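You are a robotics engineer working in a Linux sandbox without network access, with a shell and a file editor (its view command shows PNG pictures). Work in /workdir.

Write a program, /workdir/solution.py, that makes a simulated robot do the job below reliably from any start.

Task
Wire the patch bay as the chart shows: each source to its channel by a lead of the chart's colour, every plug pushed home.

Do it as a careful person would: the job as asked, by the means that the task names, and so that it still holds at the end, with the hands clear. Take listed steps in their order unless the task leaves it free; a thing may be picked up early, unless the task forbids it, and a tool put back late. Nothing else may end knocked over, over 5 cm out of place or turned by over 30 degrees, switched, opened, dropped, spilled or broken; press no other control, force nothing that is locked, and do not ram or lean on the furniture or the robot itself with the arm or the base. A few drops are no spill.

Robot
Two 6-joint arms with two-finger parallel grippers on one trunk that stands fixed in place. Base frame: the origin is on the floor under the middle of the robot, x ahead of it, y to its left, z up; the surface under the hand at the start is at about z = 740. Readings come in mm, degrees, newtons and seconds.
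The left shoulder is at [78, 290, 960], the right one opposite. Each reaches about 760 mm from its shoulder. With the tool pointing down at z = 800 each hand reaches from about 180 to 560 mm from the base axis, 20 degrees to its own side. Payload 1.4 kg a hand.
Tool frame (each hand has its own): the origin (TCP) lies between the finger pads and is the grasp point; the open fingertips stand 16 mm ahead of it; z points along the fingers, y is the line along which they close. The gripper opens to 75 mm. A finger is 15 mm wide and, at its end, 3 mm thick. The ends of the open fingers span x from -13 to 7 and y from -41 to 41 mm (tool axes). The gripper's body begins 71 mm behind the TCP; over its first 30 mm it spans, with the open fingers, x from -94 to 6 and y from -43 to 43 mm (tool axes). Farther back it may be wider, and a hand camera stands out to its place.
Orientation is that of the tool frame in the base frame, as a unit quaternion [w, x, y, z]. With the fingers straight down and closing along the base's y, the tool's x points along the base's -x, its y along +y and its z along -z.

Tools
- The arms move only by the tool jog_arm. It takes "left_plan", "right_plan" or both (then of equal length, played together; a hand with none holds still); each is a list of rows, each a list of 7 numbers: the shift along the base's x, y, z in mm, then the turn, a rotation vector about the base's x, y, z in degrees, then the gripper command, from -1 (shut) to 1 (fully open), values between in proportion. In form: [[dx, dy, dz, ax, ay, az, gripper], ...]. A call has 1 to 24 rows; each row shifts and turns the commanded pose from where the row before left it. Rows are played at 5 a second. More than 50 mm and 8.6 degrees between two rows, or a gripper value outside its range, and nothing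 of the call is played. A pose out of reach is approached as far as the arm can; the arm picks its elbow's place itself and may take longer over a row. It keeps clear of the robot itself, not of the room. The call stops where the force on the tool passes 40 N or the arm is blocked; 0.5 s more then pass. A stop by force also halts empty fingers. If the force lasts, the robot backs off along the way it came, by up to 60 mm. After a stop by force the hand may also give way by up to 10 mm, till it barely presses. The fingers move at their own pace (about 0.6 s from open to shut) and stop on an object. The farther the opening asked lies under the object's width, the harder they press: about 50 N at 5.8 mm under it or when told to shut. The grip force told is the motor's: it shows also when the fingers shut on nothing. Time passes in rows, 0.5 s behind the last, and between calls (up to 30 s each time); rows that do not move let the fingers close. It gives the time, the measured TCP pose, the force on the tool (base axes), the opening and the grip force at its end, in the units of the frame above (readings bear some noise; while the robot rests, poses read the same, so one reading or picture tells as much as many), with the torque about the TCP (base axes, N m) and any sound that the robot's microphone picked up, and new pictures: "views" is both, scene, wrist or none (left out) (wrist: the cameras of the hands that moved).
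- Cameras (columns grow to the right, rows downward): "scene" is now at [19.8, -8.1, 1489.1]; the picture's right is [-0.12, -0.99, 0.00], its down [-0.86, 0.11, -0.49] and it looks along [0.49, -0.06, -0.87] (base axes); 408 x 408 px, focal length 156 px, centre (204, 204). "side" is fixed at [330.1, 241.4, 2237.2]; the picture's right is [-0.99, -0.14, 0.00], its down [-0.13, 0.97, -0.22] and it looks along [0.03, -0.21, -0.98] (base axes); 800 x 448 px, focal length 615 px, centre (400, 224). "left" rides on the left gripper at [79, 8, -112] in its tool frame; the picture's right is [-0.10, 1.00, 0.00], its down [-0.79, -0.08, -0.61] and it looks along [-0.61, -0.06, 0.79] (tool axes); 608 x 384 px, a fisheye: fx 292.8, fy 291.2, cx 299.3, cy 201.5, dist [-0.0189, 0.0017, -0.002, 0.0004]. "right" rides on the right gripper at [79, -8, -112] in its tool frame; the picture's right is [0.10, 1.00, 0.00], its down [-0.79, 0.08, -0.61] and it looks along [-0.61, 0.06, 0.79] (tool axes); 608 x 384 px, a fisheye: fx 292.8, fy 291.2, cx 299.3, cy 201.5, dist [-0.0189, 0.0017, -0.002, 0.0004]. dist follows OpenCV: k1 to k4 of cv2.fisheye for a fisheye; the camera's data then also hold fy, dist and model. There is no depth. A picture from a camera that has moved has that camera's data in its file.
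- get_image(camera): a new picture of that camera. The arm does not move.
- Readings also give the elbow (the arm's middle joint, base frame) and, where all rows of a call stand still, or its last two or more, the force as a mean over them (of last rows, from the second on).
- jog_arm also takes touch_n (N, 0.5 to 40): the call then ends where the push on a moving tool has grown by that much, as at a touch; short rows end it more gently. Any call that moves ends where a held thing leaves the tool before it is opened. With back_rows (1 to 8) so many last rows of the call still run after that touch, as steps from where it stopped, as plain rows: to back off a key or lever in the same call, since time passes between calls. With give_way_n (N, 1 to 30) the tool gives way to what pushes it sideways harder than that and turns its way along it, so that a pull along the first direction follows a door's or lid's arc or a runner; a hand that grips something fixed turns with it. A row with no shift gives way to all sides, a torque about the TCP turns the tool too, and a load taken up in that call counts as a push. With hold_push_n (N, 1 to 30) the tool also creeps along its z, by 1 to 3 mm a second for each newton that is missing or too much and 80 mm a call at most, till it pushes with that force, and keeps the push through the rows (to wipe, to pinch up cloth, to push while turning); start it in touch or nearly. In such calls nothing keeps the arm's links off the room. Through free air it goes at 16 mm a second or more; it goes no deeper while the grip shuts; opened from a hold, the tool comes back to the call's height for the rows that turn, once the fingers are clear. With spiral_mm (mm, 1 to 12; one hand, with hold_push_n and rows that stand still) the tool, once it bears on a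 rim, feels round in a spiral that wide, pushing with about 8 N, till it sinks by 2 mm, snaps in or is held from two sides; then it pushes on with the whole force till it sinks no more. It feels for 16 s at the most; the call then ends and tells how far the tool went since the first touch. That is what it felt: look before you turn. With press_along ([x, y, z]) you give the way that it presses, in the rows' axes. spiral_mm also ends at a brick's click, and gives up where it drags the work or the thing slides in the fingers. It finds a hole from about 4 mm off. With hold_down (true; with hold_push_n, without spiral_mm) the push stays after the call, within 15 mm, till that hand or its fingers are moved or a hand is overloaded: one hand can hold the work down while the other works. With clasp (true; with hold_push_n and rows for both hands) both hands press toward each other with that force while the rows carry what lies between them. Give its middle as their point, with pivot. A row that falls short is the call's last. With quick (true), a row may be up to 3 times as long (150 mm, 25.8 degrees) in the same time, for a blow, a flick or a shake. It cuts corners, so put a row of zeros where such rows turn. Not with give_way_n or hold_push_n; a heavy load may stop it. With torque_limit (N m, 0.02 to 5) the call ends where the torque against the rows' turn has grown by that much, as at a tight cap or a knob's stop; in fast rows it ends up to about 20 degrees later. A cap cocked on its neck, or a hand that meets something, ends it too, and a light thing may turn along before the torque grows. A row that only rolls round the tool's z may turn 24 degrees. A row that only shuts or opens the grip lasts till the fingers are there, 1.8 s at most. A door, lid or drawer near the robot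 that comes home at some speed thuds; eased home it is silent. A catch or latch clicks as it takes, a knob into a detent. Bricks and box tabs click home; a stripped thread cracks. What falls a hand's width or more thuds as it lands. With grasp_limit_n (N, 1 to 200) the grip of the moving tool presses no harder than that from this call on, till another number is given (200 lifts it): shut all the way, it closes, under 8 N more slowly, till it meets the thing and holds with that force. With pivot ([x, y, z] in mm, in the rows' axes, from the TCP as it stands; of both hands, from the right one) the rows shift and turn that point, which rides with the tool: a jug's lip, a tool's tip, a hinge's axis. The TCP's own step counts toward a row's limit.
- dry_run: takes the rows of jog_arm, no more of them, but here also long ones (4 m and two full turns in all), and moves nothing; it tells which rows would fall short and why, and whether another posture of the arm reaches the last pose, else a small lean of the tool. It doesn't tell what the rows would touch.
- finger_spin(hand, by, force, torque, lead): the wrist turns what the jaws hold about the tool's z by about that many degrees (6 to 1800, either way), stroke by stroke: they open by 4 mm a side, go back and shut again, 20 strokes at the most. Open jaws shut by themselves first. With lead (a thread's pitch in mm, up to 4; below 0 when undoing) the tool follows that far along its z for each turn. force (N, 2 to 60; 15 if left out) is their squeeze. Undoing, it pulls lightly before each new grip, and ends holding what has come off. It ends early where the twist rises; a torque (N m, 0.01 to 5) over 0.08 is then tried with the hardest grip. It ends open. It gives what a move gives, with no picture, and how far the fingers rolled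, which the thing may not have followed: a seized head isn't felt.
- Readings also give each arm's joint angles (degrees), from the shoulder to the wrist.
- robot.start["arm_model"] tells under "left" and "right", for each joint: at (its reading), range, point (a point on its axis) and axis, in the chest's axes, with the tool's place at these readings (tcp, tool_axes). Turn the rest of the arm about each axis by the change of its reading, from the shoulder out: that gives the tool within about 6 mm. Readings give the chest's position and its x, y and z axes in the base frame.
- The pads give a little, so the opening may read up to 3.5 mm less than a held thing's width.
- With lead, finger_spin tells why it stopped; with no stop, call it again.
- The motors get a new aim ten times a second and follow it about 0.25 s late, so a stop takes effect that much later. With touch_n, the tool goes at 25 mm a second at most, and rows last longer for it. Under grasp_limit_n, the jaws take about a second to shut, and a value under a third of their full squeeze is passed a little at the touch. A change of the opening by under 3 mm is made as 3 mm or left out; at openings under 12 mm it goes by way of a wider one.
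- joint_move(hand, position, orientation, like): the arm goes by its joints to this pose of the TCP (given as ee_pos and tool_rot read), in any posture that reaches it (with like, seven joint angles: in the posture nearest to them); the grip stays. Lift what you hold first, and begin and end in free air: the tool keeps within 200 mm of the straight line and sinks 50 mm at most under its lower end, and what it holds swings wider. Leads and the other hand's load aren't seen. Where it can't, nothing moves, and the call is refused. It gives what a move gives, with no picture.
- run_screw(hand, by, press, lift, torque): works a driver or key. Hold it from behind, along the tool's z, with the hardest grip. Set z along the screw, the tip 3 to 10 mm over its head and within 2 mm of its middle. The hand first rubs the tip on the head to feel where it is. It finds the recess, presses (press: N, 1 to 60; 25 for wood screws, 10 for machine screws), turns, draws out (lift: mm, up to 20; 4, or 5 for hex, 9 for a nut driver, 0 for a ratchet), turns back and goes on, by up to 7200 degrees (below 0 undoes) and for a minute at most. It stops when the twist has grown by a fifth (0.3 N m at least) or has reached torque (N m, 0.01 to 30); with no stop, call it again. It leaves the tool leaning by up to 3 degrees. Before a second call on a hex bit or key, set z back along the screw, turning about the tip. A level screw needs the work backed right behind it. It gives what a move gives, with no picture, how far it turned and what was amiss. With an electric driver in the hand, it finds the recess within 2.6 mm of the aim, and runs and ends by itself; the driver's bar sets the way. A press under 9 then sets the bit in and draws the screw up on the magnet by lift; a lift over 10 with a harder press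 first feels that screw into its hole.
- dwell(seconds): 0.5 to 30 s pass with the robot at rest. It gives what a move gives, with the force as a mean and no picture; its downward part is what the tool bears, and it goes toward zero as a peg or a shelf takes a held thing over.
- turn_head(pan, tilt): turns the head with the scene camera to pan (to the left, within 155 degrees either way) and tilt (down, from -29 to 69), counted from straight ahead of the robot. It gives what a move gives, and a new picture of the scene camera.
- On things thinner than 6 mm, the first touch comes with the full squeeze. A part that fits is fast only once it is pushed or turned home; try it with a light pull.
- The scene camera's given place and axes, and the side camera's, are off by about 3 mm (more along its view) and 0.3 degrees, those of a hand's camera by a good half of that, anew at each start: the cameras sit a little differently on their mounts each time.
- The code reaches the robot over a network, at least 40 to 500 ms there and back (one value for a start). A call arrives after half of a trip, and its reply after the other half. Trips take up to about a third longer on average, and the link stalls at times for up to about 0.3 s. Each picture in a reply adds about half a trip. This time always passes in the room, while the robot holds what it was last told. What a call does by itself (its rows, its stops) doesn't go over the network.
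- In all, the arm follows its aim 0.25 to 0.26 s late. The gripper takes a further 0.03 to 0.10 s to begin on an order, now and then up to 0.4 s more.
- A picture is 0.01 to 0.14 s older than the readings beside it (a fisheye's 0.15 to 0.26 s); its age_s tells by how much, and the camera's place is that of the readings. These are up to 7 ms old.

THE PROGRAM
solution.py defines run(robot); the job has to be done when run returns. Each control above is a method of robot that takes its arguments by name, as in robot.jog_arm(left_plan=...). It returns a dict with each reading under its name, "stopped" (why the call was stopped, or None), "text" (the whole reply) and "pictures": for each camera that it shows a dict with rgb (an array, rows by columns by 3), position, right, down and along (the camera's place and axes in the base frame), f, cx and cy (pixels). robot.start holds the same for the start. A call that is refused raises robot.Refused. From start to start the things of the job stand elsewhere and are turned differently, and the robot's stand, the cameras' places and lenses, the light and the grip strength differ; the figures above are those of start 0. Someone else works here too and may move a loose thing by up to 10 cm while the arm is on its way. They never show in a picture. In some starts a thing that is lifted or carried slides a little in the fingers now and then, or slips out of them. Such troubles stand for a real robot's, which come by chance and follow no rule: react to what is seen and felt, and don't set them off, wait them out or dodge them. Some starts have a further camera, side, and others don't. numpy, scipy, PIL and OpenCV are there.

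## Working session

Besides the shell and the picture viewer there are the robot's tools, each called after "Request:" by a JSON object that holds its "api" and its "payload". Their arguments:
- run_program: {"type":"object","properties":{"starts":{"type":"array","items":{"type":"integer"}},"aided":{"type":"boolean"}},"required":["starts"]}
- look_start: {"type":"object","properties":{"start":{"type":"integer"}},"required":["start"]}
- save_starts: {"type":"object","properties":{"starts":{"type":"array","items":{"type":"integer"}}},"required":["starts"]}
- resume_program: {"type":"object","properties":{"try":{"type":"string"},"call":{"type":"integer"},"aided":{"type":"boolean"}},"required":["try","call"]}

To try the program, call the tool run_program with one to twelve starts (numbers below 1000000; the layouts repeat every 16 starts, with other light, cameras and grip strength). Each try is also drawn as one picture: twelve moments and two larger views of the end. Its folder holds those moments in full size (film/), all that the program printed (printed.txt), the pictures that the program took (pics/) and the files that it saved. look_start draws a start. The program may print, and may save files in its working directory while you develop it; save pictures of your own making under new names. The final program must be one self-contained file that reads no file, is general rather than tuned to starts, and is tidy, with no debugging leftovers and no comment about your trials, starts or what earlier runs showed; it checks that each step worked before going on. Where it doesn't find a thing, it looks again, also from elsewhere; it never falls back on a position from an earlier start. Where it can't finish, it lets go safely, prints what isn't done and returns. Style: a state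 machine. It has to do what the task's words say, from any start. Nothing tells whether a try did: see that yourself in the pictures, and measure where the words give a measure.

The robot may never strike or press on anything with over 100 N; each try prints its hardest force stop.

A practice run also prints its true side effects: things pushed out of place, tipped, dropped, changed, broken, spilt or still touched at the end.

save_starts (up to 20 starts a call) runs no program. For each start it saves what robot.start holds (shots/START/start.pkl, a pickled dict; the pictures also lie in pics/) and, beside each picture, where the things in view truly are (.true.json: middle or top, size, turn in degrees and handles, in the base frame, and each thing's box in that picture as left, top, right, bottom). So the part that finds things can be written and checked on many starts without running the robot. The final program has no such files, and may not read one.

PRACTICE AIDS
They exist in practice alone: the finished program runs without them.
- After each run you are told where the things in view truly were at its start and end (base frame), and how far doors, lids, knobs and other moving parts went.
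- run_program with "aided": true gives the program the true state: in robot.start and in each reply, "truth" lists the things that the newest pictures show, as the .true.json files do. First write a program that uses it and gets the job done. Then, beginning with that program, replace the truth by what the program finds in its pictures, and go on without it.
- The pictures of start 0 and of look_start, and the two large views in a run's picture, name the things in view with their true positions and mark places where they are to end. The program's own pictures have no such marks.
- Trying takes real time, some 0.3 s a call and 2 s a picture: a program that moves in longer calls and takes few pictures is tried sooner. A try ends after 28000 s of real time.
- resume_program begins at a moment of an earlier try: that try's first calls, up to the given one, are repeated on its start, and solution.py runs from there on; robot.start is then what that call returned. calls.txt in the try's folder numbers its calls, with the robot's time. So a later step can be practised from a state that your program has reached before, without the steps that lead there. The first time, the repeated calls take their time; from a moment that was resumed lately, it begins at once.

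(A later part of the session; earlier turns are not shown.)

```bash
cd /workdir && cat src/h_cell.py src/j_plan.py src/g_grip.py
```

```text
# ---------------------------------------------------------------------------
# The work place: both arms, and what they have seen of it
# ---------------------------------------------------------------------------

class Cell:
    """Moves the arms about without hitting anything and keeps track of the bay."""

    SAFE_Z = TABLE_Z + 165.0
    # Camera places in the bay's frame, where along the front each looks, and the hand's roll.
    BAY_VIEWS = {
        "right": (((-200, -130, 165), -110, 0), ((-230, -270, 220), -40, 12), ((-250, 40, 300), -70, -12),
                  ((-200, 90, 165), 100, 0)),
        "left": (((-230, 320, 220), 80, -12), ((-230, 370, 180), 60, 8), ((-250, 210, 300), 130, 12),
                 ((-200, 150, 165), 110, 0))}

    def __init__(self, robot):
        self.left, self.right = Arm(robot, "left"), Arm(robot, "right")
        self.arms = (self.right, self.left)
        self.panel = Panel()
        self.bay = Frame([480.0, -100.0, TABLE_Z], np.eye(3))
        self.aside = set()
        self.leads = []             # what lies on the table
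        self.filled = {}            # the colour of the plug in each jack that has one

    def other(self, arm):
        return self.left if arm is self.right else self.right

    def obstacles(self, jacks=()):
        """Boxes, in the bay's frame, round the bay, the chart, the plugs in their jacks and those to come."""
        boxes = [((0, -BAY_LENGTH / 2, -20), (BAY_DEPTH, BAY_LENGTH / 2, BAY_HEIGHT)),
                 ((125, -218, -20), (380, 240, 170)), ((180, -218, -20), (380, 240, 345))]
        return np.array(boxes + [((-62, y - 8, -20), (0, y + 8, z + 8)) for _, y, z in JACKS[[*self.filled, *jacks]]], float)

    def hand_clearance(self, pose, jacks=()):
        """How far a hand in a pose keeps from the obstacles."""
        return box_clearance((self.bay.inverse @ pose)(HAND), self.obstacles(jacks)).min()

    def travel(self, arm, pose, height=SAFE_Z, alone=True, **options):
        """Go to a pose over the top of things, and round the front of the chart."""
        if alone:
            self.step_aside(self.other(arm))
        self.aside.discard(arm.hand)

        def exit_from(end):
            x, y, z = end.origin
            limit = self.bay([-40, 0, 0])[0]
            return [Frame([stop, y, max(z, height)], end.axes) for stop in ([x, limit] if x > limit else [x])]

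        near = np.linalg.norm((pose.origin - arm.pose.origin)[:2]) < 60
        stops = exit_from(arm.pose)[:1] + exit_from(pose)[:1] if near else exit_from(arm.pose) + exit_from(pose)[::-1]
        arm.move(*stops, pose, **options)

    @staticmethod
    def rest_pose(arm):
        return Frame([300, arm.side * 480, 1010], attitude(arm.side * 15, 15))

    def step_aside(self, arm):
        if arm.hand not in self.aside:
            self.travel(arm, self.rest_pose(arm), alone=False, rest=0)
            self.aside.add(arm.hand)

    @staticmethod
    def gaze(camera, target, roll=0.0):
        """A tool pose that puts the camera at a place and shows the target just clear of the fingertips."""
        ray = np.asarray(target, float) - camera
        axes = attitude(yaw_of(ray), np.degrees(np.arctan2(np.hypot(*ray[:2]), -ray[2])) - 17.0, roll)
        return Frame(camera - axes @ CAMERA, axes)

    def look_from(self, arm, pose):
        """A picture from a pose, with the fingers shut; None if the pose is out of reach."""
        if arm.solve(pose) is None:
            return None
        self.travel(arm, pose, look=True, opening=1.0)
        return arm.view

    def find_bay(self):
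        """Look for the bay's front from several places until both its ends show."""
        for arm, y, z in ((self.right, -130, 980), (self.right, -250, 1020), (self.left, 60, 1000), (self.right, -60, 900)):
            view = self.look_from(arm, self.gaze(np.array([215.0, y, z]), [480, y, TABLE_Z + 40]))
            if view is None:
                continue
            guesses = self.panel.search(view, Frame([480, y, TABLE_Z], np.eye(3)), range(-120, 121, 15),
                                        range(-20, 21, 5), (-5, -2.5, 0, 2.5, 5), (42, 240))
            bay, agreeing = self.panel.best_fit(view, guesses[:6])
            columns = np.round([patch[1] / JACK_PITCH - 0.5 for patch in self.panel.patches])[agreeing]
            if len(agreeing) >= 12 and columns.min() <= 0 and columns.max() >= COLUMNS - 1:
                self.bay = upright(bay)
                return
        raise Setback("the patch bay wasn't found")

    def calibrate(self):
        """Look at the bay from many poses, to learn its front and the arms' true joint angles."""
        sightings, views = [], []
        for arm in self.arms:
            for camera, along, roll in self.BAY_VIEWS[arm.hand]:
                view = self.look_from(arm, self.gaze(self.bay(camera), self.bay([0, along, 50]), roll))
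                if view is None:
                    continue
                guesses = self.panel.search(view, self.bay, range(-30, 31, 15), (-6, -3, 0, 3, 6), (-4, -2, 0, 2, 4), (42, 60))
                bay, agreeing = self.panel.best_fit(view, guesses[:4])
                if len(agreeing) >= 8:
                    sightings.append((arm, arm.joints - arm.offsets, arm.pose.inverse @ bay))
                    views.append((view, bay))
        if min(sum(sighting[0] is arm for sighting in sightings) for arm in self.arms) < 2:
            raise Setback("the bay's front showed in too few pictures")
        self.bay, misses = calibrate(self.arms, sightings, self.bay)
        if np.median(misses) > 8 or np.sum(misses > 20) > 1:
            raise Setback("the pictures of the bay disagree")
        self.panel.learn([pair for pair, miss in zip(views, misses) if miss < 20])
        return misses

    def chart_views(self):
        for arm, camera in ((self.right, (-170, -20, 400)), (self.right, (-130, -110, 370)), (self.left, (-150, 190, 400))):
            view = self.look_from(arm, self.gaze(self.bay(camera), self.bay([200, 0, 260])))
            if view is not None:
                yield view

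    def survey(self, point, arm=None, yaw=0.0, height=310.0):
        """Look at the table round a point, as steeply from above as an arm allows, and note what lies there."""
        arms = sorted(self.arms, key=lambda other: (other is not arm, -other.side * point[1]))
        for tilts, arm, share in itertools.product(((-10, -5, 0, 5), (10, 15, 20, 25, 30)), arms, (0.0, 0.5, 1.0)):
            for tilt in tilts:
                facing = yaw + share * (arm.radial(point) - yaw)
                camera = point * [1, 1, 0] + (TABLE_Z + height) * UP - height * np.tan(np.radians(tilt + 16)) * heading(facing)
                axes = attitude(facing, tilt)
                pose = Frame(camera - axes @ CAMERA, axes)
                if self.hand_clearance(pose) > 30 and self.look_from(arm, pose) is not None:
                    self.note(arm.view)
                    return

    def note(self, view):
        """Bring the list of leads up to date with a picture."""
        def missing(plug):
            around = plug.centre + 35 * np.array([heading(yaw) for yaw in range(0, 360, 45)])
            return table_shows(view, self.bay, around, 48.0).all() and not any(lead.has(plug) for lead in seen)

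        seen = [lead for lead in find_leads(view, self.bay) if lead.slant < 52]
        self.leads = [lead for lead in self.leads if lead.jack is not None or not any(map(missing, lead.plugs))]
        for lead in seen:
            same = [old for old in self.leads if old not in seen and any(map(old.has, lead.plugs))]
            if not any(old.jack is not None or len(old.plugs) > len(lead.plugs) or old.slant + 12 < lead.slant > 40
                       for old in same):
                self.leads = [old for old in self.leads if old not in same] + [lead]

    def half_plugged(self, jack, plug):
        """The lead that runs from a jack to a plug on the table."""
        return Lead(plug.colour, [plug], cord_between(plug, jack_plug(self.bay, jack, plug.colour)), jack)

    def loop(self, wire):
        """The lead of a finished wire."""
        return Lead(wire.colour, [], cord_between(*(jack_plug(self.bay, jack, wire.colour) for jack in wire[:2])))


# ---------------------------------------------------------------------------
# Planning
# ---------------------------------------------------------------------------

Hold = collections.namedtuple("Hold", "cost arm plug grip")
Move = collections.namedtuple("Move", "cost lead jack takers hold landing")
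NO_HOLD = Hold(np.inf, None, None, None)


def cheapest(options, default=None):
    return min(options, key=lambda option: option[0], default=default)


def nearness(a, b, reach):
    """From 0, for sets of points that keep `reach` apart as seen from above, to 1 where they touch."""
    return 1 - cdist(a[:, :2], b[:, :2]).min(initial=reach) / reach


def clash(new, old):
    """What it costs to lay one lead where another lies: plugs get buried, lie on cords or can be mixed up."""
    plugs, others = new.plug_points, old.plug_points
    return (6 * nearness(np.vstack([new.cord, plugs]), others, 32) + 2.5 * nearness(plugs, old.cord, 30)
            + bool(old.plugs) * (4 if old.jack is None else 1.5) * nearness(new.cord, old.cord, 15)
            + 3 * (new.colour == old.colour) * nearness(plugs, others, 90))


class Planner(Fitter):
    """Chooses the next move.

    A plug in a source's jack bars the way to the channel beneath, so each lead goes into its
    channel first, and its other plug lies on the table until the channel under its source is filled.
    """

    # Where that plug comes to lie: its centre from the channel's jack, and its yaw.
    LANDINGS = ((-135, 95, 60), (-135, 160, 72), (-125, 235, 88))
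    SHIFT_COST = 6.0
    BEAM = 1500

    def __init__(self, robot):
        super().__init__(robot)
        self.chart = []
        self.dropped = set()        # wires that have been given up
        self.table = None           # the outline of where things have been seen to lie
        self.failures = []          # holds that didn't work
        self.reaches = {}

    @property
    def wires_left(self):
        return [wire for wire in self.chart if wire.source not in self.filled and wire not in self.dropped]

    @property
    def loops(self):
        return [self.loop(wire) for wire in self.chart if wire.source in self.filled]

    def loose(self, colour):
        """The loose leads of a colour, the surest first."""
        leads = [lead for lead in self.leads if lead.colour == colour and lead.jack is None]
        return sorted((lead for lead in leads if len(lead.plugs) == 2 or lead.plugs[0].quality > 0.7 and len(lead.cord) > 8),
                      key=lambda lead: -sum(plug.quality for plug in lead.plugs))

    def wanted(self, colour):
        return sum(wire.colour == colour and wire.channel not in self.filled for wire in self.wires_left)

    def note_table(self):
        corners = self.bay([(x, y, 0) for x in (-140, BAY_DEPTH) for y in (-BAY_LENGTH / 2, BAY_LENGTH / 2)])
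        self.table = ConvexHull(np.vstack([corners] + [lead.points for lead in self.leads if len(lead.plugs) == 2])[:, :2])

    def brink(self, lead):
        """What it costs to lay a lead's plugs beyond where the table is known to be."""
        beyond = lead.plug_points[:, :2] @ self.table.equations[:, :2].T + self.table.equations[:, 2]
        return (max(beyond.max(), 0) / 15) ** 2

    # -- what the arms can do

    def takers(self, jack):
        """The arms that can plug a jack while the other holds the bay."""
        key = (jack, tuple(self.bay.origin))
        if key not in self.reaches:
            held = PLUGGING_GRIPS[0].held("red")
            poses = [self.over_jack(held, jack)] + [pose_for(held, jack_plug(self.bay, jack, "red", depth)) for depth in (-22, 30, 12)]
            rooms = {arm: min(map(arm.room, poses)) for arm in self.arms}
            able = [arm for arm in self.arms if rooms[arm] > 0 and self.hold_pose(self.other(arm), jack, poses[-1])]
            self.reaches[key] = [arm for arm in able if rooms[arm] > 5] or able
        return self.reaches[key]

    def surroundings(self, plug):
        """Points of the other plugs and the cords round a plug."""
        parts = [np.zeros((0, 3))]
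        for lead in self.leads + self.loops:
            parts.append(lead.cord[np.linalg.norm(lead.cord - plug.boot, axis=1) > 25] if plug in lead.plugs else lead.cord)
            parts += [np.linspace(other.boot, other.tip, 12) + side * np.cross(UP, other.axis)
                      for other in lead.plugs if other is not plug for side in (-5, 5)]
        points = np.vstack(parts)
        return points[np.linalg.norm((points - plug.centre)[:, :2], axis=1) < 70]

    def best_hold(self, arm, plug, grips, around=np.zeros((0, 3))):
        """The best of some grips for a plug on the table."""
        best = NO_HOLD
        for grip in grips:
            if grip.cost >= best.cost:
                break
            pose = grip.on(plug)
            room = arm.room(pose)
            if room < 2 or arm.room(self.hover(pose)) < 0 or self.hand_clearance(pose) < 6:
                continue
            cost = grip.cost + max(1 - room / 10, 0) + 2 * np.clip(1 - finger_clearance(plug, grip, around) / 6, 0, 1.5)
            cost += sum(0.7 + 1.5 * (old.grip is grip) for old in self.failures if old.arm is arm and old.plug.gap(plug) < 25)
            best = cheapest([best, Hold(cost, arm, plug, grip)])
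        return best

    def holds(self, lead):
        """For each arm, the best way to take a lead so that it can be plugged in."""
        around = {plug: self.surroundings(plug) for plug in lead.plugs}
        return {arm: cheapest((self.best_hold(arm, plug, PLUGGING_GRIPS, around[plug]) for plug in lead.plugs), NO_HOLD)
                for arm in self.arms}

    # -- the order of work

    def landings(self, wire):
        """Ways in which a lead may lie when one plug is in the wire's channel."""
        for (x, y, yaw), side in itertools.product(self.LANDINGS, (1, -1)):
            centre = self.bay([x, JACKS[wire.channel, 1] + side * y, PLUG_RADIUS])
            yield self.half_plugged(wire.channel, Plug(wire.colour, centre, self.bay.axes @ heading(side * yaw)))

    def move(self, lead, holds, jack, takers, landing=None, extra=0.0):
        """The move that brings a lead to a jack; without a hold, the lead must be shifted for the takers first."""
        hold = cheapest((holds[arm] for arm in takers), NO_HOLD)
        if hold.cost > self.SHIFT_COST:
            return Move(self.SHIFT_COST + extra + 50 * (not takers), lead, jack, takers, None, landing)
        return Move(hold.cost + extra, lead, jack, takers, hold, landing)

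    def options(self):
        """All moves that may come up, each with what it uses up, what bars it and what it leaves on the table."""
        wires, held, options, stock = self.wires_left, PLUGGING_GRIPS[0].held("red"), [], {}
        for colour in COLOURS:
            known = self.loose(colour)
            known = known[:max(sum(len(lead.plugs) == 2 for lead in known), self.wanted(colour))]
            unknown = [Lead(colour, [], np.zeros((0, 3))) for _ in range(self.wanted(colour) - len(known))]
            stock[colour] = {lead: self.holds(lead) for lead in known + unknown}
        for wire in wires:
            bars, loop = [other for other in wires if other.channel == wire.source + COLUMNS], self.loop(wire)
            for half in [lead for lead in self.leads if lead.jack == wire.channel]:
                options.append((self.move(half, self.holds(half), wire.source, self.takers(wire.source)), [half], bars, loop))
            for half in [] if wire.channel in self.filled else self.landings(wire):
                plug = half.plugs[0]
                swung = [Plug(plug.colour, plug.centre, heading(plug.yaw + swing)) for swing in (-15, 15)]
                cost = np.mean([min([self.best_hold(arm, plug, PLUGGING_GRIPS).cost for arm in self.takers(wire.source)]
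                                    + [self.SHIFT_COST]) for plug in swung])
                options.append((Move(0.0, half, wire.source, None, None, None), [half], bars, loop))
                takers = [arm for arm in self.takers(wire.channel) if self.hanging(arm, held, plug.tip, 35)]
                for lead, holds in stock[wire.colour].items():
                    extra = cost + self.brink(half) + 2 * (len(lead.plugs) == 1)
                    options.append((self.move(lead, holds, wire.channel, takers, plug, extra), [wire, lead], [], half))
        present = [lead for leads in stock.values() for lead in leads] + self.loops
        present += [lead for lead in self.leads if lead.jack is not None]
        return options, present + [wire for wire in wires if wire.channel not in self.filled]

    def next_move(self):
        """The first move of the cheapest order that a beam search finds, or None if there is none."""
        options, present = self.options()
        if not options:
            return None
        things = list(dict.fromkeys(present + [left for *_, left in options]))
        uses, bars, leaves = (np.array([[thing in group for thing in things] for group in groups], np.float32)
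                              for groups in zip(*[(used, barred, [left]) for _, used, barred, left in options]))
        clashes = {new: [clash(new, old) + 0.3 * (None not in (new.jack, old.jack)) if isinstance(old, Lead) else 0.0
                         for old in things] for new in {left for *_, left in options}}
        prices = np.array([clashes[left] for *_, left in options], np.float32) * (1 - uses)
        laid = np.array([isinstance(thing, Lead) and not thing.plugs for thing in things])
        prices += 0.4 * np.outer([move.hold is None and move.landing is not None for move, *_ in options], laid)
        base = np.array([move.cost for move, *_ in options])
        states = np.array([[thing in present for thing in things]], np.float32)
        costs, firsts = np.zeros(1), None
        while True:
            rows, columns = np.nonzero((states @ uses.T == uses.sum(1)) & (states @ bars.T == 0))
            if not len(rows):
                return None if firsts is None else options[firsts[0]][0]
            totals = costs[rows] + base[columns] + (states @ prices.T)[rows, columns]
            order = np.argsort(totals, kind="stable")[:6 * self.BEAM]
            following = states[rows[order]] - uses[columns[order]] + leaves[columns[order]]
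            keep = np.sort(np.unique(np.packbits(following > 0, axis=1), axis=0, return_index=True)[1])[:self.BEAM]
            firsts = columns[order[keep]] if firsts is None else firsts[rows[order[keep]]]
            states, costs = following[keep], totals[order[keep]]

    # -- shifting a lead to where it can be taken

    def spots(self, lead, takers):
        """Ways to lay a lead along the lane, best first, in which the takers can pick up its first plug."""
        others, spots = [other for other in self.leads + self.loops if other is not lead], []
        for x, y, yaw in itertools.product((-150, -125, -100), range(-420, 421, 30), range(-120, 121, 20)):
            plug = Plug(lead.colour, self.bay([x, y, PLUG_RADIUS]), self.bay.axes @ heading(yaw))
            if lead.jack is not None:
                laid = self.half_plugged(lead.jack, plug)
                if plug.gap(jack_plug(self.bay, lead.jack, lead.colour)) > 220:
                    continue
            elif abs(yaw) >= 40:
                back = -np.sign(yaw)
                last = Plug(lead.colour, self.bay([self.LANE + 10, y + back * 290, PLUG_RADIUS]), back * self.bay.axes[:, 1])
                laid = Lead(lead.colour, [plug, last], cord_between(plug, last))
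            else:
                continue
            pose = PLUGGING_GRIPS[0].on(plug)
            room = max(min(arm.room(pose), arm.room(self.hover(pose))) for arm in takers)
            if room > 3 and self.hand_clearance(pose) > 12:
                alone = Lead(lead.colour, [plug], np.zeros((0, 3)))
                cost = sum(clash(alone, other) + 0.25 * clash(laid, other) for other in others)
                spots.append((cost + self.brink(laid) + 2 * max(1 - room / 15, 0), laid))
        return sorted(spots, key=lambda spot: spot[0])

    def best_spot(self, arm, held, spots):
        """The first of the spots that an arm can serve with a plug held so."""
        for cost, laid in spots:
            pose = pose_for(held, laid.plugs[0])
            if (min(arm.room(pose), arm.room(pose.nudged(45 * UP))) > 3 and self.hand_clearance(pose) > 12
                    and all(self.hanging(arm, held, last.tip, 35) for last in laid.plugs[1:])):
                return cost, laid
        return np.inf, None

    def hold_for_shift(self, lead, takers):
        """The best way to take a lead so that it can be laid down again for the takers."""
        spots, holds = self.spots(lead, takers), []
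        for arm, plug, flipped in itertools.product(self.arms, lead.plugs, (False, True)):
            grips = [grip for grip in PLAIN_GRIPS if (abs(grip.swing) > 90) == flipped]
            hold = self.best_hold(arm, plug, grips, self.surroundings(plug))
            if hold.grip:
                holds.append(hold._replace(cost=hold.cost + self.best_spot(arm, hold.grip.held(lead.colour), spots)[0]))
        return cheapest(holds, NO_HOLD)


# ---------------------------------------------------------------------------
# Grips, and the room that a hand needs
# ---------------------------------------------------------------------------

PLUGGING_TILT = 42.0                # the hand leans back over the cord, so that it can push
FINGER_ENDS = np.array([(x, y, 16.0) for x in (-13, 7) for y in (-10, 10)])
HAND = np.array(
    [(x, side * half, z) for side in (-1, 0, 1) for z, half, front, back in (
        (16, 17, -13, 7), (-15, 26, -42, 7), (-48, 38, -73, 7), (-71, 45, -94, 6), (-110, 52, -94, 6), (-200, 52, -94, 0))
     for x in np.linspace(front, back, 4)]
    + [(x, y, z) for x in (40, 75, 103) for y in (-32, 0, 32) for z in (-135, -95)], float)


class Grip:
    """How the hand stands to a plug that lies on the table; with a swing, the plug turns as the fingers shut."""

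    def __init__(self, tilt, roll, swing):
        self.tilt, self.roll, self.swing = tilt, roll, swing
        self.askew = abs(wrap(2 * swing) / 2)
        self.opening = 14 + 14 / np.cos(np.radians(self.askew)) + 20 * np.tan(np.radians(self.askew))
        self.cost = (roll / 12) ** 2 + (self.askew / 18) ** 2
        axes = attitude(swing, tilt, roll)
        depth = ((FINGER_ENDS @ axes.T)[:, 2].min() + PLUG_RADIUS) / np.cos(np.radians(roll))
        ahead = np.array([9, 3, 7]) @ np.cos(np.radians([90 - tilt, tilt, swing]))
        self.tool = Frame(-turn([0, 0, swing]) @ turn([roll, 0, 0]) @ [ahead, 0, depth], axes)

    def on(self, plug):
        return Frame(plug.centre, turn([0, 0, plug.yaw])) @ self.tool

    def held(self, colour):
        """Where the plug will sit in the tool's frame."""
        return Plug(colour, np.zeros(3), heading(self.swing + 180 * (abs(self.swing) > 90))).moved(self.tool.inverse)


SWINGS = (0, 10, -10, 20, -20, 30, -30)
PLUGGING_GRIPS = sorted((Grip(PLUGGING_TILT, roll, swing) for roll in (0, 7, -7, 14, -14) for swing in SWINGS),
                        key=lambda grip: grip.cost)
PLAIN_GRIPS = sorted((Grip(tilt, roll, wrap(swing + flip)) for tilt in (20, 5, 35) for flip in (0, 180)
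                      for roll in (0, 10, -10, 20, -20, 30, -30) for swing in SWINGS + (40, -40)), key=lambda grip: grip.cost)


def pose_for(held, goal):
    """The tool pose that brings a held plug to a goal, with the fingers side by side."""
    def axes(axis, side):
        side = unit(side - axis * (side @ axis))
        return np.column_stack([axis, side, np.cross(axis, side)])

    rotation = max((axes(goal.axis, sense * np.cross(UP, goal.axis)) @ axes(held.axis, np.array([0.0, 1, 0])).T
                    for sense in (1, -1)), key=lambda rotation: -rotation[2, 2])
    return Frame(goal.centre - rotation @ held.centre, rotation)


def hanging_tip(held, axes):
    """Where, from the TCP, the tip of a held lead's other plug hangs."""
    radius, leaving = 55.0, -axes @ held.axis
    rise = np.arcsin(leaving[2])
    drop = CORD_LENGTH + radius * (np.cos(rise) - np.pi / 2 - rise) + BOOT_LENGTH + 2 * PLUG_HALF + PIN_LENGTH
    return axes @ held.boot + radius * (1 + leaving[2]) * unit(leaving * [1, 1, 0]) - drop * UP


def cord_between(first, second):
    """Points along a cord that joins two plugs in one bow."""
    t = np.linspace(0, 1, 28)[:, None]
    for handle in range(210, 0, -10):
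        inner = [(plug.boot - handle * plug.axis) * [1, 1, 0] + TABLE_Z * UP for plug in (first, second)]
        curve = (1 - t) ** 3 * first.boot + 3 * t * (1 - t) * ((1 - t) * inner[0] + t * inner[1]) + t ** 3 * second.boot
        if np.linalg.norm(np.diff(curve, axis=0), axis=1).sum() < CORD_LENGTH:
            break
    return curve


def box_clearance(points, boxes):
    """How far points keep from boxes (pairs of corners); below zero inside."""
    beyond = np.maximum(boxes[:, 0] - points[..., None, :], points[..., None, :] - boxes[:, 1])
    return np.where(beyond.max(-1) > 0, np.linalg.norm(np.maximum(beyond, 0), axis=-1), beyond.max(-1)).min(-1)


def finger_clearance(plug, grip, points):
    """How far points on the table keep from the place where the open fingers come down."""
    local = (points - plug.centre) @ turn([0, 0, plug.yaw + grip.swing])
    half = grip.opening / 2 + 4
    return box_clearance(local, np.array([[[-18, -half, -50], [12, half, 50]]])).min(initial=99.0)
```

```bash
cd /workdir && cat src/c_plug.py src/d_bay.py; cat work/dev.py work/mk.py work/dbg.py work/pics.py
```

```text
# ---------------------------------------------------------------------------
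# Plugs: outline fit
# ---------------------------------------------------------------------------

def outline(eye, centre, axis, ends, radii, count):
    """Closed outline, as seen from eye, of cones given by arrays of centres and axes.

    Gives the points and, for each, how far round it lies from the side facing the eye.
    """
    offset = eye - centre
    level = np.sum(offset * axis, -1, keepdims=True)
    across = offset - level * axis
    distance = np.maximum(np.linalg.norm(across, axis=-1, keepdims=True), max(radii) + 0.5)
    near = unit(across)
    side = np.cross(axis, near)
    limb = np.arccos(np.mean(radii) / distance)
    arc = np.linspace(1, -1, count + 2)[1:-1]
    run = np.linspace(0, 1, count)
    rear = np.where(level < ends[0], np.pi - arc * (np.pi - limb), arc * limb)
    front = np.where(level > ends[1], np.pi + arc * (np.pi - limb), -arc * limb)
    angle = np.concatenate([rear, -limb + 0 * run, front, limb + 0 * run], -1)
    share = np.concatenate([0 * run, run, 0 * run + 1, run[::-1]])
    station = ends[0] + share * (ends[1] - ends[0])
    radius = radii[0] + share * (radii[1] - radii[0])
    spokes = np.cos(angle)[..., None] * near[..., None, :] + np.sin(angle)[..., None] * side[..., None, :]
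    return centre[..., None, :] + station[:, None] * axis[..., None, :] + radius[:, None] * spokes, angle


def outward(uv):
    """Outward normals of closed pixel outlines."""
    tangent = np.roll(uv, -1, -2) - np.roll(uv, 1, -2)
    normal = unit(np.stack([tangent[..., 1], -tangent[..., 0]], -1))
    sense = np.sum(normal * (uv - uv.mean(-2, keepdims=True)), (-1, -2), keepdims=True)
    return normal * np.sign(sense)


def plug_edges(view, centre, axis, count):
    """Pixels, normals (leading out of the colour) and weights of the outlines of body, black boot and cord's start."""
    eye, half, end = view.camera.origin, PLUG_HALF - 0.5, -PLUG_HALF - BOOT_LENGTH
    behind = np.sum((eye - centre) * axis, -1, keepdims=True) < 0
    body, angle = outline(eye, centre, axis, (-half, half), (PLUG_RADIUS - 0.2,) * 2, count)
    boot, _ = outline(eye, centre, axis, (end, -PLUG_HALF), BOOT_RADII[::-1], count // 2)
    cord, _ = outline(eye, centre, axis, (end - 3, end), (CORD_RADIUS,) * 2, count // 2)
    body, boot, cord = map(view.project, (body, boot, cord))
    weights = [1.0 * (np.cos(angle) > -0.7), behind * np.repeat([0.0, 0.6, 0.6, 0.6], count // 2),
               behind * np.repeat([0.0, 0.7, 2.0, 0.7], count // 2)]
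    return (np.concatenate([body, boot, cord], -2), np.concatenate([outward(body), -outward(boot), outward(cord)], -2),
            np.concatenate(weights, -1))


def edge_strength(view, colour, uv, normal, reach):
    """How sharply the plug's colour ends at the pixels of an outline."""
    chroma = view.chroma(colour)
    return np.maximum(sample(chroma, uv - reach * normal) - sample(chroma, uv + reach * normal), 0) / 80


class Plug:
    """A plug's body centre and the direction of its pin."""

    def __init__(self, colour, centre, axis, quality=0.0):
        self.colour, self.centre, self.axis, self.quality = colour, np.array(centre, float), unit(axis), quality

    @property
    def tip(self):
        return self.centre + (PLUG_HALF + PIN_LENGTH) * self.axis

    @property
    def boot(self):
        return self.centre - (PLUG_HALF + BOOT_LENGTH) * self.axis

    @property
    def yaw(self):
        return yaw_of(self.axis)

    def gap(self, other):
        return float(np.linalg.norm(self.centre - other.centre))

    def moved(self, frame):
        return Plug(self.colour, frame(self.centre), frame.axes @ self.axis, self.quality)


def fit_plug(view, guess, across, spread, search=None):
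    """Fit a plug's outline to the picture.

    The five unknowns are shifts along the axis, along `across` and square to both (mm), and
    swings of the axis toward those two (degrees). `spread` is how far each may plausibly be
    from the guess; `search` gives, for each, the values to try first.
    """
    colour = guess.colour
    side = unit(across - np.dot(across, guess.axis) * guess.axis)
    frame = np.array([guess.axis, side, np.cross(guess.axis, side)])
    spread = np.array(spread, float)

    def pose(x):
        return guess.centre + x[..., :3] @ frame, unit(guess.axis + np.radians(x[..., 3:]) @ frame[1:])

    def refine(x):
        count, quality = 14, 0.0
        for reach in (3.0, 2.0, 1.5, 1.5, 1.25):
            uv, normal, weight = plug_edges(view, *pose(x + np.vstack([np.zeros(5), 0.1 * np.eye(5)])), count)
            slope = (np.sum((uv[1:] - uv[0]) * normal[0], -1) / 0.1).T
            offsets = np.arange(-reach, reach + 0.01, 0.25)
            strength = edge_strength(view, colour, uv[0] + offsets[:, None, None] * normal[0], normal[0], 1.0)
            peak = strength.max(0)
            crest = np.maximum(strength - 0.75 * peak, 0) + 1e-9
            error = offsets @ crest / crest.sum(0)
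            usable = weight[0] * view.shows(uv[0])
            trust = usable * np.minimum(peak / 0.2, 1) / (1 + (error / (0.5 * reach)) ** 2) / 0.5 ** 2
            hessian = slope.T @ (slope * trust[:, None]) + np.diag(spread ** -2)
            x = x + np.linalg.solve(hessian, slope.T @ (trust * error) - x / spread ** 2)
            quality = np.sum(usable * np.minimum(peak / 0.15, 1) * np.exp(-error ** 2)) / weight[0].sum()
        return quality - 0.005 * np.sum((x / spread) ** 2), quality, x

    starts = np.zeros((1, 5))
    if search is not None:
        trials = np.array(list(itertools.product(*search)), float)
        uv, normal, weight = plug_edges(view, *pose(trials), 6)
        strength = np.sqrt(edge_strength(view, colour, uv, normal, 2.0))
        score = np.sum(weight * strength, -1) / weight.sum(-1) - 0.003 * np.sum((trials / spread) ** 2, -1)
        starts = trials[np.argsort(-score)[:3]]
    _, quality, best = max(map(refine, starts), key=lambda result: result[0])
    return Plug(colour, *pose(best), quality)


# ---------------------------------------------------------------------------
# The patch bay
# ---------------------------------------------------------------------------

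class Panel:
    """The look of the bay's front, by which the bay's pose is found in a picture.

    At first it is a drawing of the jacks; later it is put together from pictures, so that the
    labels serve as well when the jacks are filled.
    """

    LEFT, TOP = 212, 98             # bay coordinates of the first pixel; a pixel is 1 mm
    SHAPE = (92, 425)

    def __init__(self):
        points = self.grid(0, 0)
        distance = np.linalg.norm(points[:, :, None] - JACKS, axis=-1).min(-1)
        self.texture = np.clip((distance - JACK_RING_RADIUS) / 2 + 0.5, 0, 1).astype(np.float32)
        self.patches = [(int(self.TOP - z) - 11, int(self.LEFT - y) - 13, 23, 27) for _, y, z in JACKS]

    def grid(self, rows, columns, step=1):
        """Bay coordinates of the texture's pixels and of so many more all round."""
        y, z = np.meshgrid(self.LEFT - np.arange(-columns, self.SHAPE[1] + columns, step),
                           self.TOP - np.arange(-rows, self.SHAPE[0] + rows, step))
        return np.stack([0.0 * y, y, z], -1)

    def learn(self, sightings):
        """Make the texture from views and the bay's pose in each, preferring the closest."""
        total, weights = 0.0, 1e-12
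        for view, bay in sightings:
            points = bay(self.grid(0, 0))
            uv, ray = view.project(points), points - view.camera.origin
            weight = view.clear(uv) * (100 * (ray @ bay.axes[:, 0]) / np.sum(ray * ray, -1)) ** 6
            shade = sample(view.layer("grey"), uv)
            total, weights = total + weight * shade / np.median(shade[weight > 0]), weights + weight
        self.texture = (total / weights).astype(np.float32)
        self.patches = self.patches[:len(JACKS)] + [
            (row, int(self.LEFT - y) + start, 13, 21)
            for y in JACKS[:COLUMNS, 1] for row in (3, 77) for start in (-20, 0)]

    def search(self, view, guess, depths, yaws, rolls, reach):
        """Coarse poses of the bay, best first, within reach (up and sideways, mm) of those tried."""
        def detail(image):
            image = np.log(np.maximum(image, 0) + 0.15 * np.median(image) + 1e-3)
            return np.clip(cv2.GaussianBlur(image, (0, 0), 1.2) - cv2.GaussianBlur(image, (0, 0), 4), -0.3, 0.3)

        template, points, found = detail(self.texture[::3, ::3].copy()), self.grid(*reach, step=3), []
        for depth, yaw, roll in itertools.product(depths, yaws, rolls):
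            bay = guess.nudged(depth * guess.axes[:, 0], guess.axes @ [roll, 0, yaw])
            image = detail(sample(view.layer("grey"), view.project(bay(points))))
            _, score, _, (column, row) = cv2.minMaxLoc(cv2.matchTemplate(image, template, cv2.TM_CCOEFF_NORMED))
            found.append((score, bay.nudged(bay.axes @ [0, reach[1] - 3 * column, reach[0] - 3 * row])))
        return [bay for _, bay in sorted(found, key=lambda item: -item[0])]

    def matches(self, view, bay, reach):
        """The patches' middles in the bay's frame, the pixels where they show, and their numbers."""
        uv = view.project(bay(self.grid(reach, reach)))
        image, clear = sample(view.layer("grey"), uv), view.clear(uv)
        points, seen, numbers = [], [], []
        for number, (row, column, height, width) in enumerate(self.patches):
            score = cv2.matchTemplate(image[row:row + height + 2 * reach, column:column + width + 2 * reach],
                                      self.texture[row:row + height, column:column + width], cv2.TM_CCOEFF_NORMED)
            _, best, _, (x, y) = cv2.minMaxLoc(score)
            if best < 0.8 or min(x, y) == 0 or max(x, y) == 2 * reach:
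                continue
            if not clear[row + y:row + y + height, column + x:column + x + width].all():
                continue
            fine = [(a - c) / min(2 * (a - 2 * b + c), -1e-6) for a, b, c in (score[y, x - 1:x + 2], score[y - 1:y + 2, x])]
            point = np.array([0.0, self.LEFT - column - (width - 1) / 2, self.TOP - row - (height - 1) / 2])
            points.append(point)
            seen.append(point - [0, x + fine[0] - reach, y + fine[1] - reach])
            numbers.append(number)
        return np.reshape(points, (-1, 3)), view.project(bay(np.reshape(seen, (-1, 3)))), np.array(numbers, int)

    def fit(self, view, guess):
        """The bay's pose near a guess, and the numbers of the patches that agree with it."""
        bay, agreeing = guess, np.zeros(0, int)
        for reach, scale in ((9, 2.0), (5, 0.7), (3, 0.35)):
            points, uv, numbers = self.matches(view, bay, reach)
            if len(points) < 5:
                return guess, np.zeros(0, int)
            for widening in (4, 2, 1, 1):
                steps = [bay.nudged(x[:3], x[3:]) for x in np.vstack([np.zeros(6), 0.05 * np.eye(6)])]
                pixels = np.array([view.project(step(points)) for step in steps])
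                error, slope = uv - pixels[0], (pixels[1:] - pixels[0]).reshape(6, -1).T / 0.05
                trust = np.repeat(1 / (1 + np.sum(error ** 2, -1) / (scale * widening) ** 2), 2) / 0.3 ** 2
                drift = np.concatenate([guess.origin - bay.origin, turn_vector(guess.axes @ bay.axes.T)])
                prior = np.repeat([15.0, 2.0], 3) ** -2
                x = np.linalg.solve(slope.T @ (slope * trust[:, None]) + np.diag(prior),
                                    slope.T @ (trust * error.ravel()) + prior * drift)
                bay = bay.nudged(x[:3], x[3:])
            agreeing = numbers[np.linalg.norm(uv - view.project(bay(points)), axis=-1) < 0.9]
        return bay, agreeing

    def best_fit(self, view, guesses):
        return max((self.fit(view, guess) for guess in guesses), key=lambda result: len(result[1]))

    def locate(self, view, guess):
        """The bay's pose in a picture, also if it has been pushed aside; None if it doesn't show."""
        bay, agreeing = self.best_fit(view, [guess] + self.search(view, guess, (-12, 0, 12), (-3, 0, 3), (-2, 0, 2), (18, 24))[:2])
        if len(agreeing) < 16:
            wider = self.search(view, guess, range(-105, 106, 15), range(-15, 16, 5), (-2, 0, 2), (24, 135))
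            bay, agreeing = self.best_fit(view, [bay] + wider[:6])
        shifted = [bay.nudged(columns * JACK_PITCH * bay.axes[:, 1]) for columns in (0, -1, 1, -2, 2)]
        bay, agreeing = self.best_fit(view, shifted)
        return bay if len(agreeing) >= 10 else None


def jack_plug(bay, jack, colour, depth=PIN_LENGTH):
    """A plug in line with a jack, its tip so far in."""
    return Plug(colour, bay(JACKS[jack] + [depth - PIN_LENGTH - PLUG_HALF, 0, 0]), bay.axes[:, 0])


def jack_name(jack):
    return f"source {jack + 1}" if jack < COLUMNS else f"channel {jack - COLUMNS + 1}"


def upright(bay):
    """The nearest pose in which the bay stands on the table."""
    middle = bay([0, 0, 60])
    return Frame([middle[0], middle[1], TABLE_Z], turn([0, 0, yaw_of(bay.axes[:, 1]) - 90]))


def calibrate(arms, sightings, bay):
    """Set the arms' joint offsets so that all sightings (arm, joints, bay seen from the tool) agree.

    Gives the bay's pose and how far the sightings still differ, in mm.
    """
    def unpack(x):
        return bay.nudged([x[0], x[1], 0], [0, 0, x[2]]), dict(zip(arms, x[3:].reshape(-1, 6)))

    def residuals(x):
        true, offsets = unpack(x)
        rows = [x[3:] / np.tile([1.0, 0.7, 0.7, 2.0, 2.0, 2.0], len(arms))]
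        for arm, joints, seen in sightings:
            error = true.inverse @ arm.chain.pose(joints + offsets[arm]) @ seen
            rows += [error([0, 0, 50]) / 3 - [0, 0, 50 / 3], turn_vector(error.axes) / 0.6]
        return np.concatenate(rows)

    result = least_squares(residuals, np.zeros(3 + 6 * len(arms)), loss="soft_l1", f_scale=2.0)
    bay, offsets = unpack(result.x)
    for arm in arms:
        arm.offsets = offsets[arm]
    misses = result.fun[6 * len(arms):].reshape(-1, 6)[:, :3] * 3
    return bay, np.linalg.norm(misses, axis=1)

# ===== development harness =====
import pickle,time,sys,types,base64,zlib,traceback,builtins
np.set_printoptions(precision=1,suppress=True,linewidth=220)
_F=open('out.txt','w'); LOG=[]; CALL=[0]; NOW=[0.0]; _LF=open('log.pkl','wb')
def say(*a): _F.write('[%d %.0fs] '%(CALL[0],NOW[0])+' '.join(map(str,a))+'\n'); _F.flush()
def print(*a): say('PRINT',*a); builtins.print(*a)
_m=types.ModuleType('sol'); sys.modules['sol']=_m
def _pack(v):
    d=dict(v.__dict__); d['rgb']=cv2.imencode('.jpg',v.rgb,[cv2.IMWRITE_JPEG_QUALITY,97,cv2.IMWRITE_JPEG_SAMPLING_FACTOR,cv2.IMWRITE_JPEG_SAMPLING_FACTOR_444])[1].tobytes()
    d['layers']={'clear':cv2.imencode('.png',v.layers['clear'].astype(np.uint8))[1].tobytes()}; return d
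def _unpack(v,d):
    v.__dict__.update(d); v.rgb=cv2.imdecode(np.frombuffer(d['rgb'],np.uint8),1); v.layers={'clear':cv2.imdecode(np.frombuffer(d['layers']['clear'],np.uint8),0).astype(np.float32)}
View.__getstate__=_pack; View.__setstate__=_unpack
Arm.__getstate__=lambda s:{k:v for k,v in s.__dict__.items() if k!='robot'}
for _k,_v in list(globals().items()):
    if isinstance(_v,type) and (_v.__module__==__name__ or _k in('State','Wire','Hold','Move')): _v.__module__='sol'; setattr(_m,_k,_v)
def record(kind,**k): pickle.dump(dict(k,kind=kind,call=CALL[0],t=NOW[0]),_LF); _LF.flush()
_take=Arm.take
def take(s,reply):
    aim=s.aim; _take(s,reply); CALL[0]+=1; NOW[0]=reply['t']
    who=[f.name for f in traceback.extract_stack()[:-1] if f.name not in ('play','run','<module>','take','wrapped')][-4:]
    F=reply.get(s.hand+'_mean force',reply[s.hand+'_wrist_force'])
    extra=[l for l in reply['text'].split('\n') if l.split(':')[0] not in reply or 'sound' in l]
    pic=s.hand in reply['pictures']
    say(' ',s.hand[0],'/'.join(who),s.pose.origin,angles_of(s.pose.axes),'lag',aim-s.reading,'F',F,'w',s.width,'PIC'*pic,reply['stopped'] or '',extra or '')
    record('call',hand=s.hand,who=who,aim=aim,reading=s.reading,pose=s.pose,F=F,width=s.width,view=s.view if pic else None,mount=s.mount)
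Arm.take=take
def snapshot(obj): record('state',blob=zlib.compress(pickle.dumps(obj)))

def _wrap(cls,name,f):
    old=getattr(cls,name)
    def wrapped(self,*a,**k):
        r=old(self,*a,**k); f(self,r,*a); return r
    setattr(cls,name,wrapped)
def hs(p):
    q=p.moved(PLUGGING_GRIPS[0].tool); return '%s pitch %.1f yaw %.1f q %.2f'%(q.centre,np.degrees(np.arcsin(q.axis[2])),q.yaw,p.quality)
def ls(l): return l.colour[0]+('' if l.jack is None else '@%d'%l.jack)+'/'.join('(%d,%d,%d)'%(*p.centre[:2],p.yaw) for p in l.plugs)
_wrap(Fitter,'tip_place',lambda s,r,arm,j:say('TIP',j,r,'held',hs(arm.held),'dir',100*(s.seen_bay.axes.T@arm.pose.axes@arm.held.axis)[1:],'bay',s.seen_bay([0,0,50]),'%.1f'%yaw_of(s.seen_bay.axes[:,0])))
_wrap(Fitter,'pick',lambda s,r,arm,p,g,*a:say('PICKED',p.colour,p.centre,round(p.yaw),(g.tilt,g.roll,g.swing),'w',arm.width,hs(arm.held)))
_wrap(Fitter,'depth_seen',lambda s,r,v,j,c:say('DEPTH',j,r))
_wrap(Cell,'note',lambda s,r,v:say('LEADS',' '.join(map(ls,s.leads))))

def jn(j): return 'UL'[j//9]+str(j%9+1)
def bp(s,p): return '(%d,%d,%d)'%(*s.bay.inverse(p.centre)[:2],wrap(p.yaw-yaw_of(s.bay.axes[:,0])))
def _state(name):
    old=getattr(Job,name)
    def wrapped(s):
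        if name in('plan_state','enter_state','check_state','inspect_state','recover_state','search_state'): snapshot(s)
        t=time.process_time(); say('STATE',name); r=old(s)
        if name=='plan_state' and r is State.PICK:
            m=s.current; h=m.hold
            say('MOVE',jn(m.jack),h.arm.hand,m.lead.colour,'SHIFT'*s.shifting,'from',bp(s,h.plug),'grip',(h.grip.tilt,h.grip.roll,h.grip.swing),'cost %.1f'%h.cost,'land '+bp(s,m.landing) if m.landing else '','cpu %.1f'%(time.process_time()-t))
        if name=='read_chart_state': say('CHART',s.chart,s.bay.origin,yaw_of(s.bay.axes[:,0]))
        return r
    setattr(Job,name,wrapped)
for _n in [n for n in dir(Job) if n.endswith('_state')]: _state(_n)
_wrap(Job,'find_mate',lambda s,r,j,e:say('MATE',jn(j),r,'expected',s.bay.inverse(e)[:2],[bp(s,l.plugs[0]) for l in s.leads if l.jack==j]))
def run(robot):
    try:
        if 'RESUME' in globals():
            job=pickle.loads(zlib.decompress(base64.b64decode(RESUME)))
            for a in job.arms: a.robot=robot
        else: job=Job(robot)
        job.run(); say('END bay',job.bay.origin,job.seen_bay.origin,'setbacks',job.setbacks)
    except Exception: say('CRASH',traceback.format_exc()[-1500:]); builtins.print('CRASH')
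import sys,pickle,glob,base64
s=''.join(open(f).read() for f in sorted(glob.glob('/workdir/src/[a-y]_*.py')))
s+=open('/workdir/work/dev.py').read()
for f in sys.argv[1:]:
    if ':' in f:
        run,call=f.split(':'); exec(open('/workdir/work/dbg.py').read().replace('src=','_src=').replace('compile(src','compile(_src'))
        r=[r for r in load(run) if r['kind']=='state' and r['call']<=int(call)][-1]; print('resume at call',r['call'])
        s+='\nRESUME=%r\nCALL[0]=%d\n'%(base64.b64encode(r['blob']),r['call'])
    else: s+=open(f).read()
open('/workdir/solution.py','w').write(s)
import sys,pickle,glob,time,types,zlib,os
src=''.join(open(f).read() for f in sorted(glob.glob('/workdir/src/[a-y]_*.py')))
exec(compile(src,'sol','exec'))
np.set_printoptions(precision=2,suppress=True,linewidth=200)
_m=types.ModuleType('sol'); sys.modules['sol']=_m; _m.__dict__.update(globals())
def _unpack(v,d):
    v.__dict__.update(d); v.rgb=cv2.imdecode(np.frombuffer(d['rgb'],np.uint8),1); v.layers={'clear':cv2.imdecode(np.frombuffer(d['layers']['clear'],np.uint8),0).astype(np.float32)}
View.__setstate__=_unpack
def load(run,calls=None):
    d=run if '/' in run else glob.glob(f'/workdir/runs/{run}*')[0]; f=open(d+'/log.pkl','rb')
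    while True:
        try: r=pickle.load(f)
        except Exception: return
        if calls is None or r['call'] in calls: yield r
def state(run,call=10**9): return pickle.loads(zlib.decompress([r['blob'] for r in load(run) if r['kind']=='state' and r['call']<=call][-1]))
def qmat(q): return Rotation.from_quat([q[1],q[2],q[3],q[0]]).as_matrix()
def draw(view,plug,size=50,k=5,label=None):
    uv,n,w=plug_edges(view,plug.centre,plug.axis,14); c=np.round(view.project(plug.centre)).astype(int)
    big=cv2.copyMakeBorder(view.rgb,200,200,200,200,0); c=np.clip(c,-100,[700,480])
    im=cv2.resize(big[200+c[1]-size:200+c[1]+size,200+c[0]-size:200+c[0]+size],None,fx=k,fy=k,interpolation=cv2.INTER_CUBIC)
    im=(255*(im/255.)**0.7).astype(np.uint8)
    pin,_=outline(view.camera.origin,plug.centre,plug.axis,(17,47),(3.2,3.2),6)
    for p,ww in list(zip(uv,w))+[(p,-1) for p in view.project(pin)]:
        if ww: cv2.circle(im,tuple(np.round((p-c+size+0.5)*k-0.5).astype(int).tolist()),1,(0,255,0) if ww>0 else (255,0,255),-1)
    im=im[::-1,::-1].copy()
    if label: cv2.putText(im,label,(3,14),0,0.5,(0,255,255),1)
    return im
def upright_pic(view,label='',k=1.0):
    im=cv2.resize(view.rgb[::-1,::-1],None,fx=k,fy=k,interpolation=cv2.INTER_AREA if k<1 else cv2.INTER_CUBIC); cv2.putText(im,str(label),(3,16),0,0.55,(0,255,255),2); return im
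def sheet(ims,cols,name='/workdir/work/m.png'):
    ims=list(ims)
    while len(ims)%cols: ims.append(np.zeros_like(ims[0]))
    cv2.imwrite(name,np.vstack([np.hstack(ims[i:i+cols]) for i in range(0,len(ims),cols)])[...,::-1])
exec(open('/workdir/work/dbg.py').read())
# run cols scale calls...
C=set()
for a in sys.argv[4:]: C|=set(range(int(a.split('-')[0]),int(a.split('-')[-1])+1))
sheet([upright_pic(r['view'],'%d %s %s'%(r['call'],r['hand'][0],r['who'][-2:][0]),float(sys.argv[3])) for r in load(sys.argv[1],C) if r['kind']=='call' and r['view'] is not None],int(sys.argv[2]))
```

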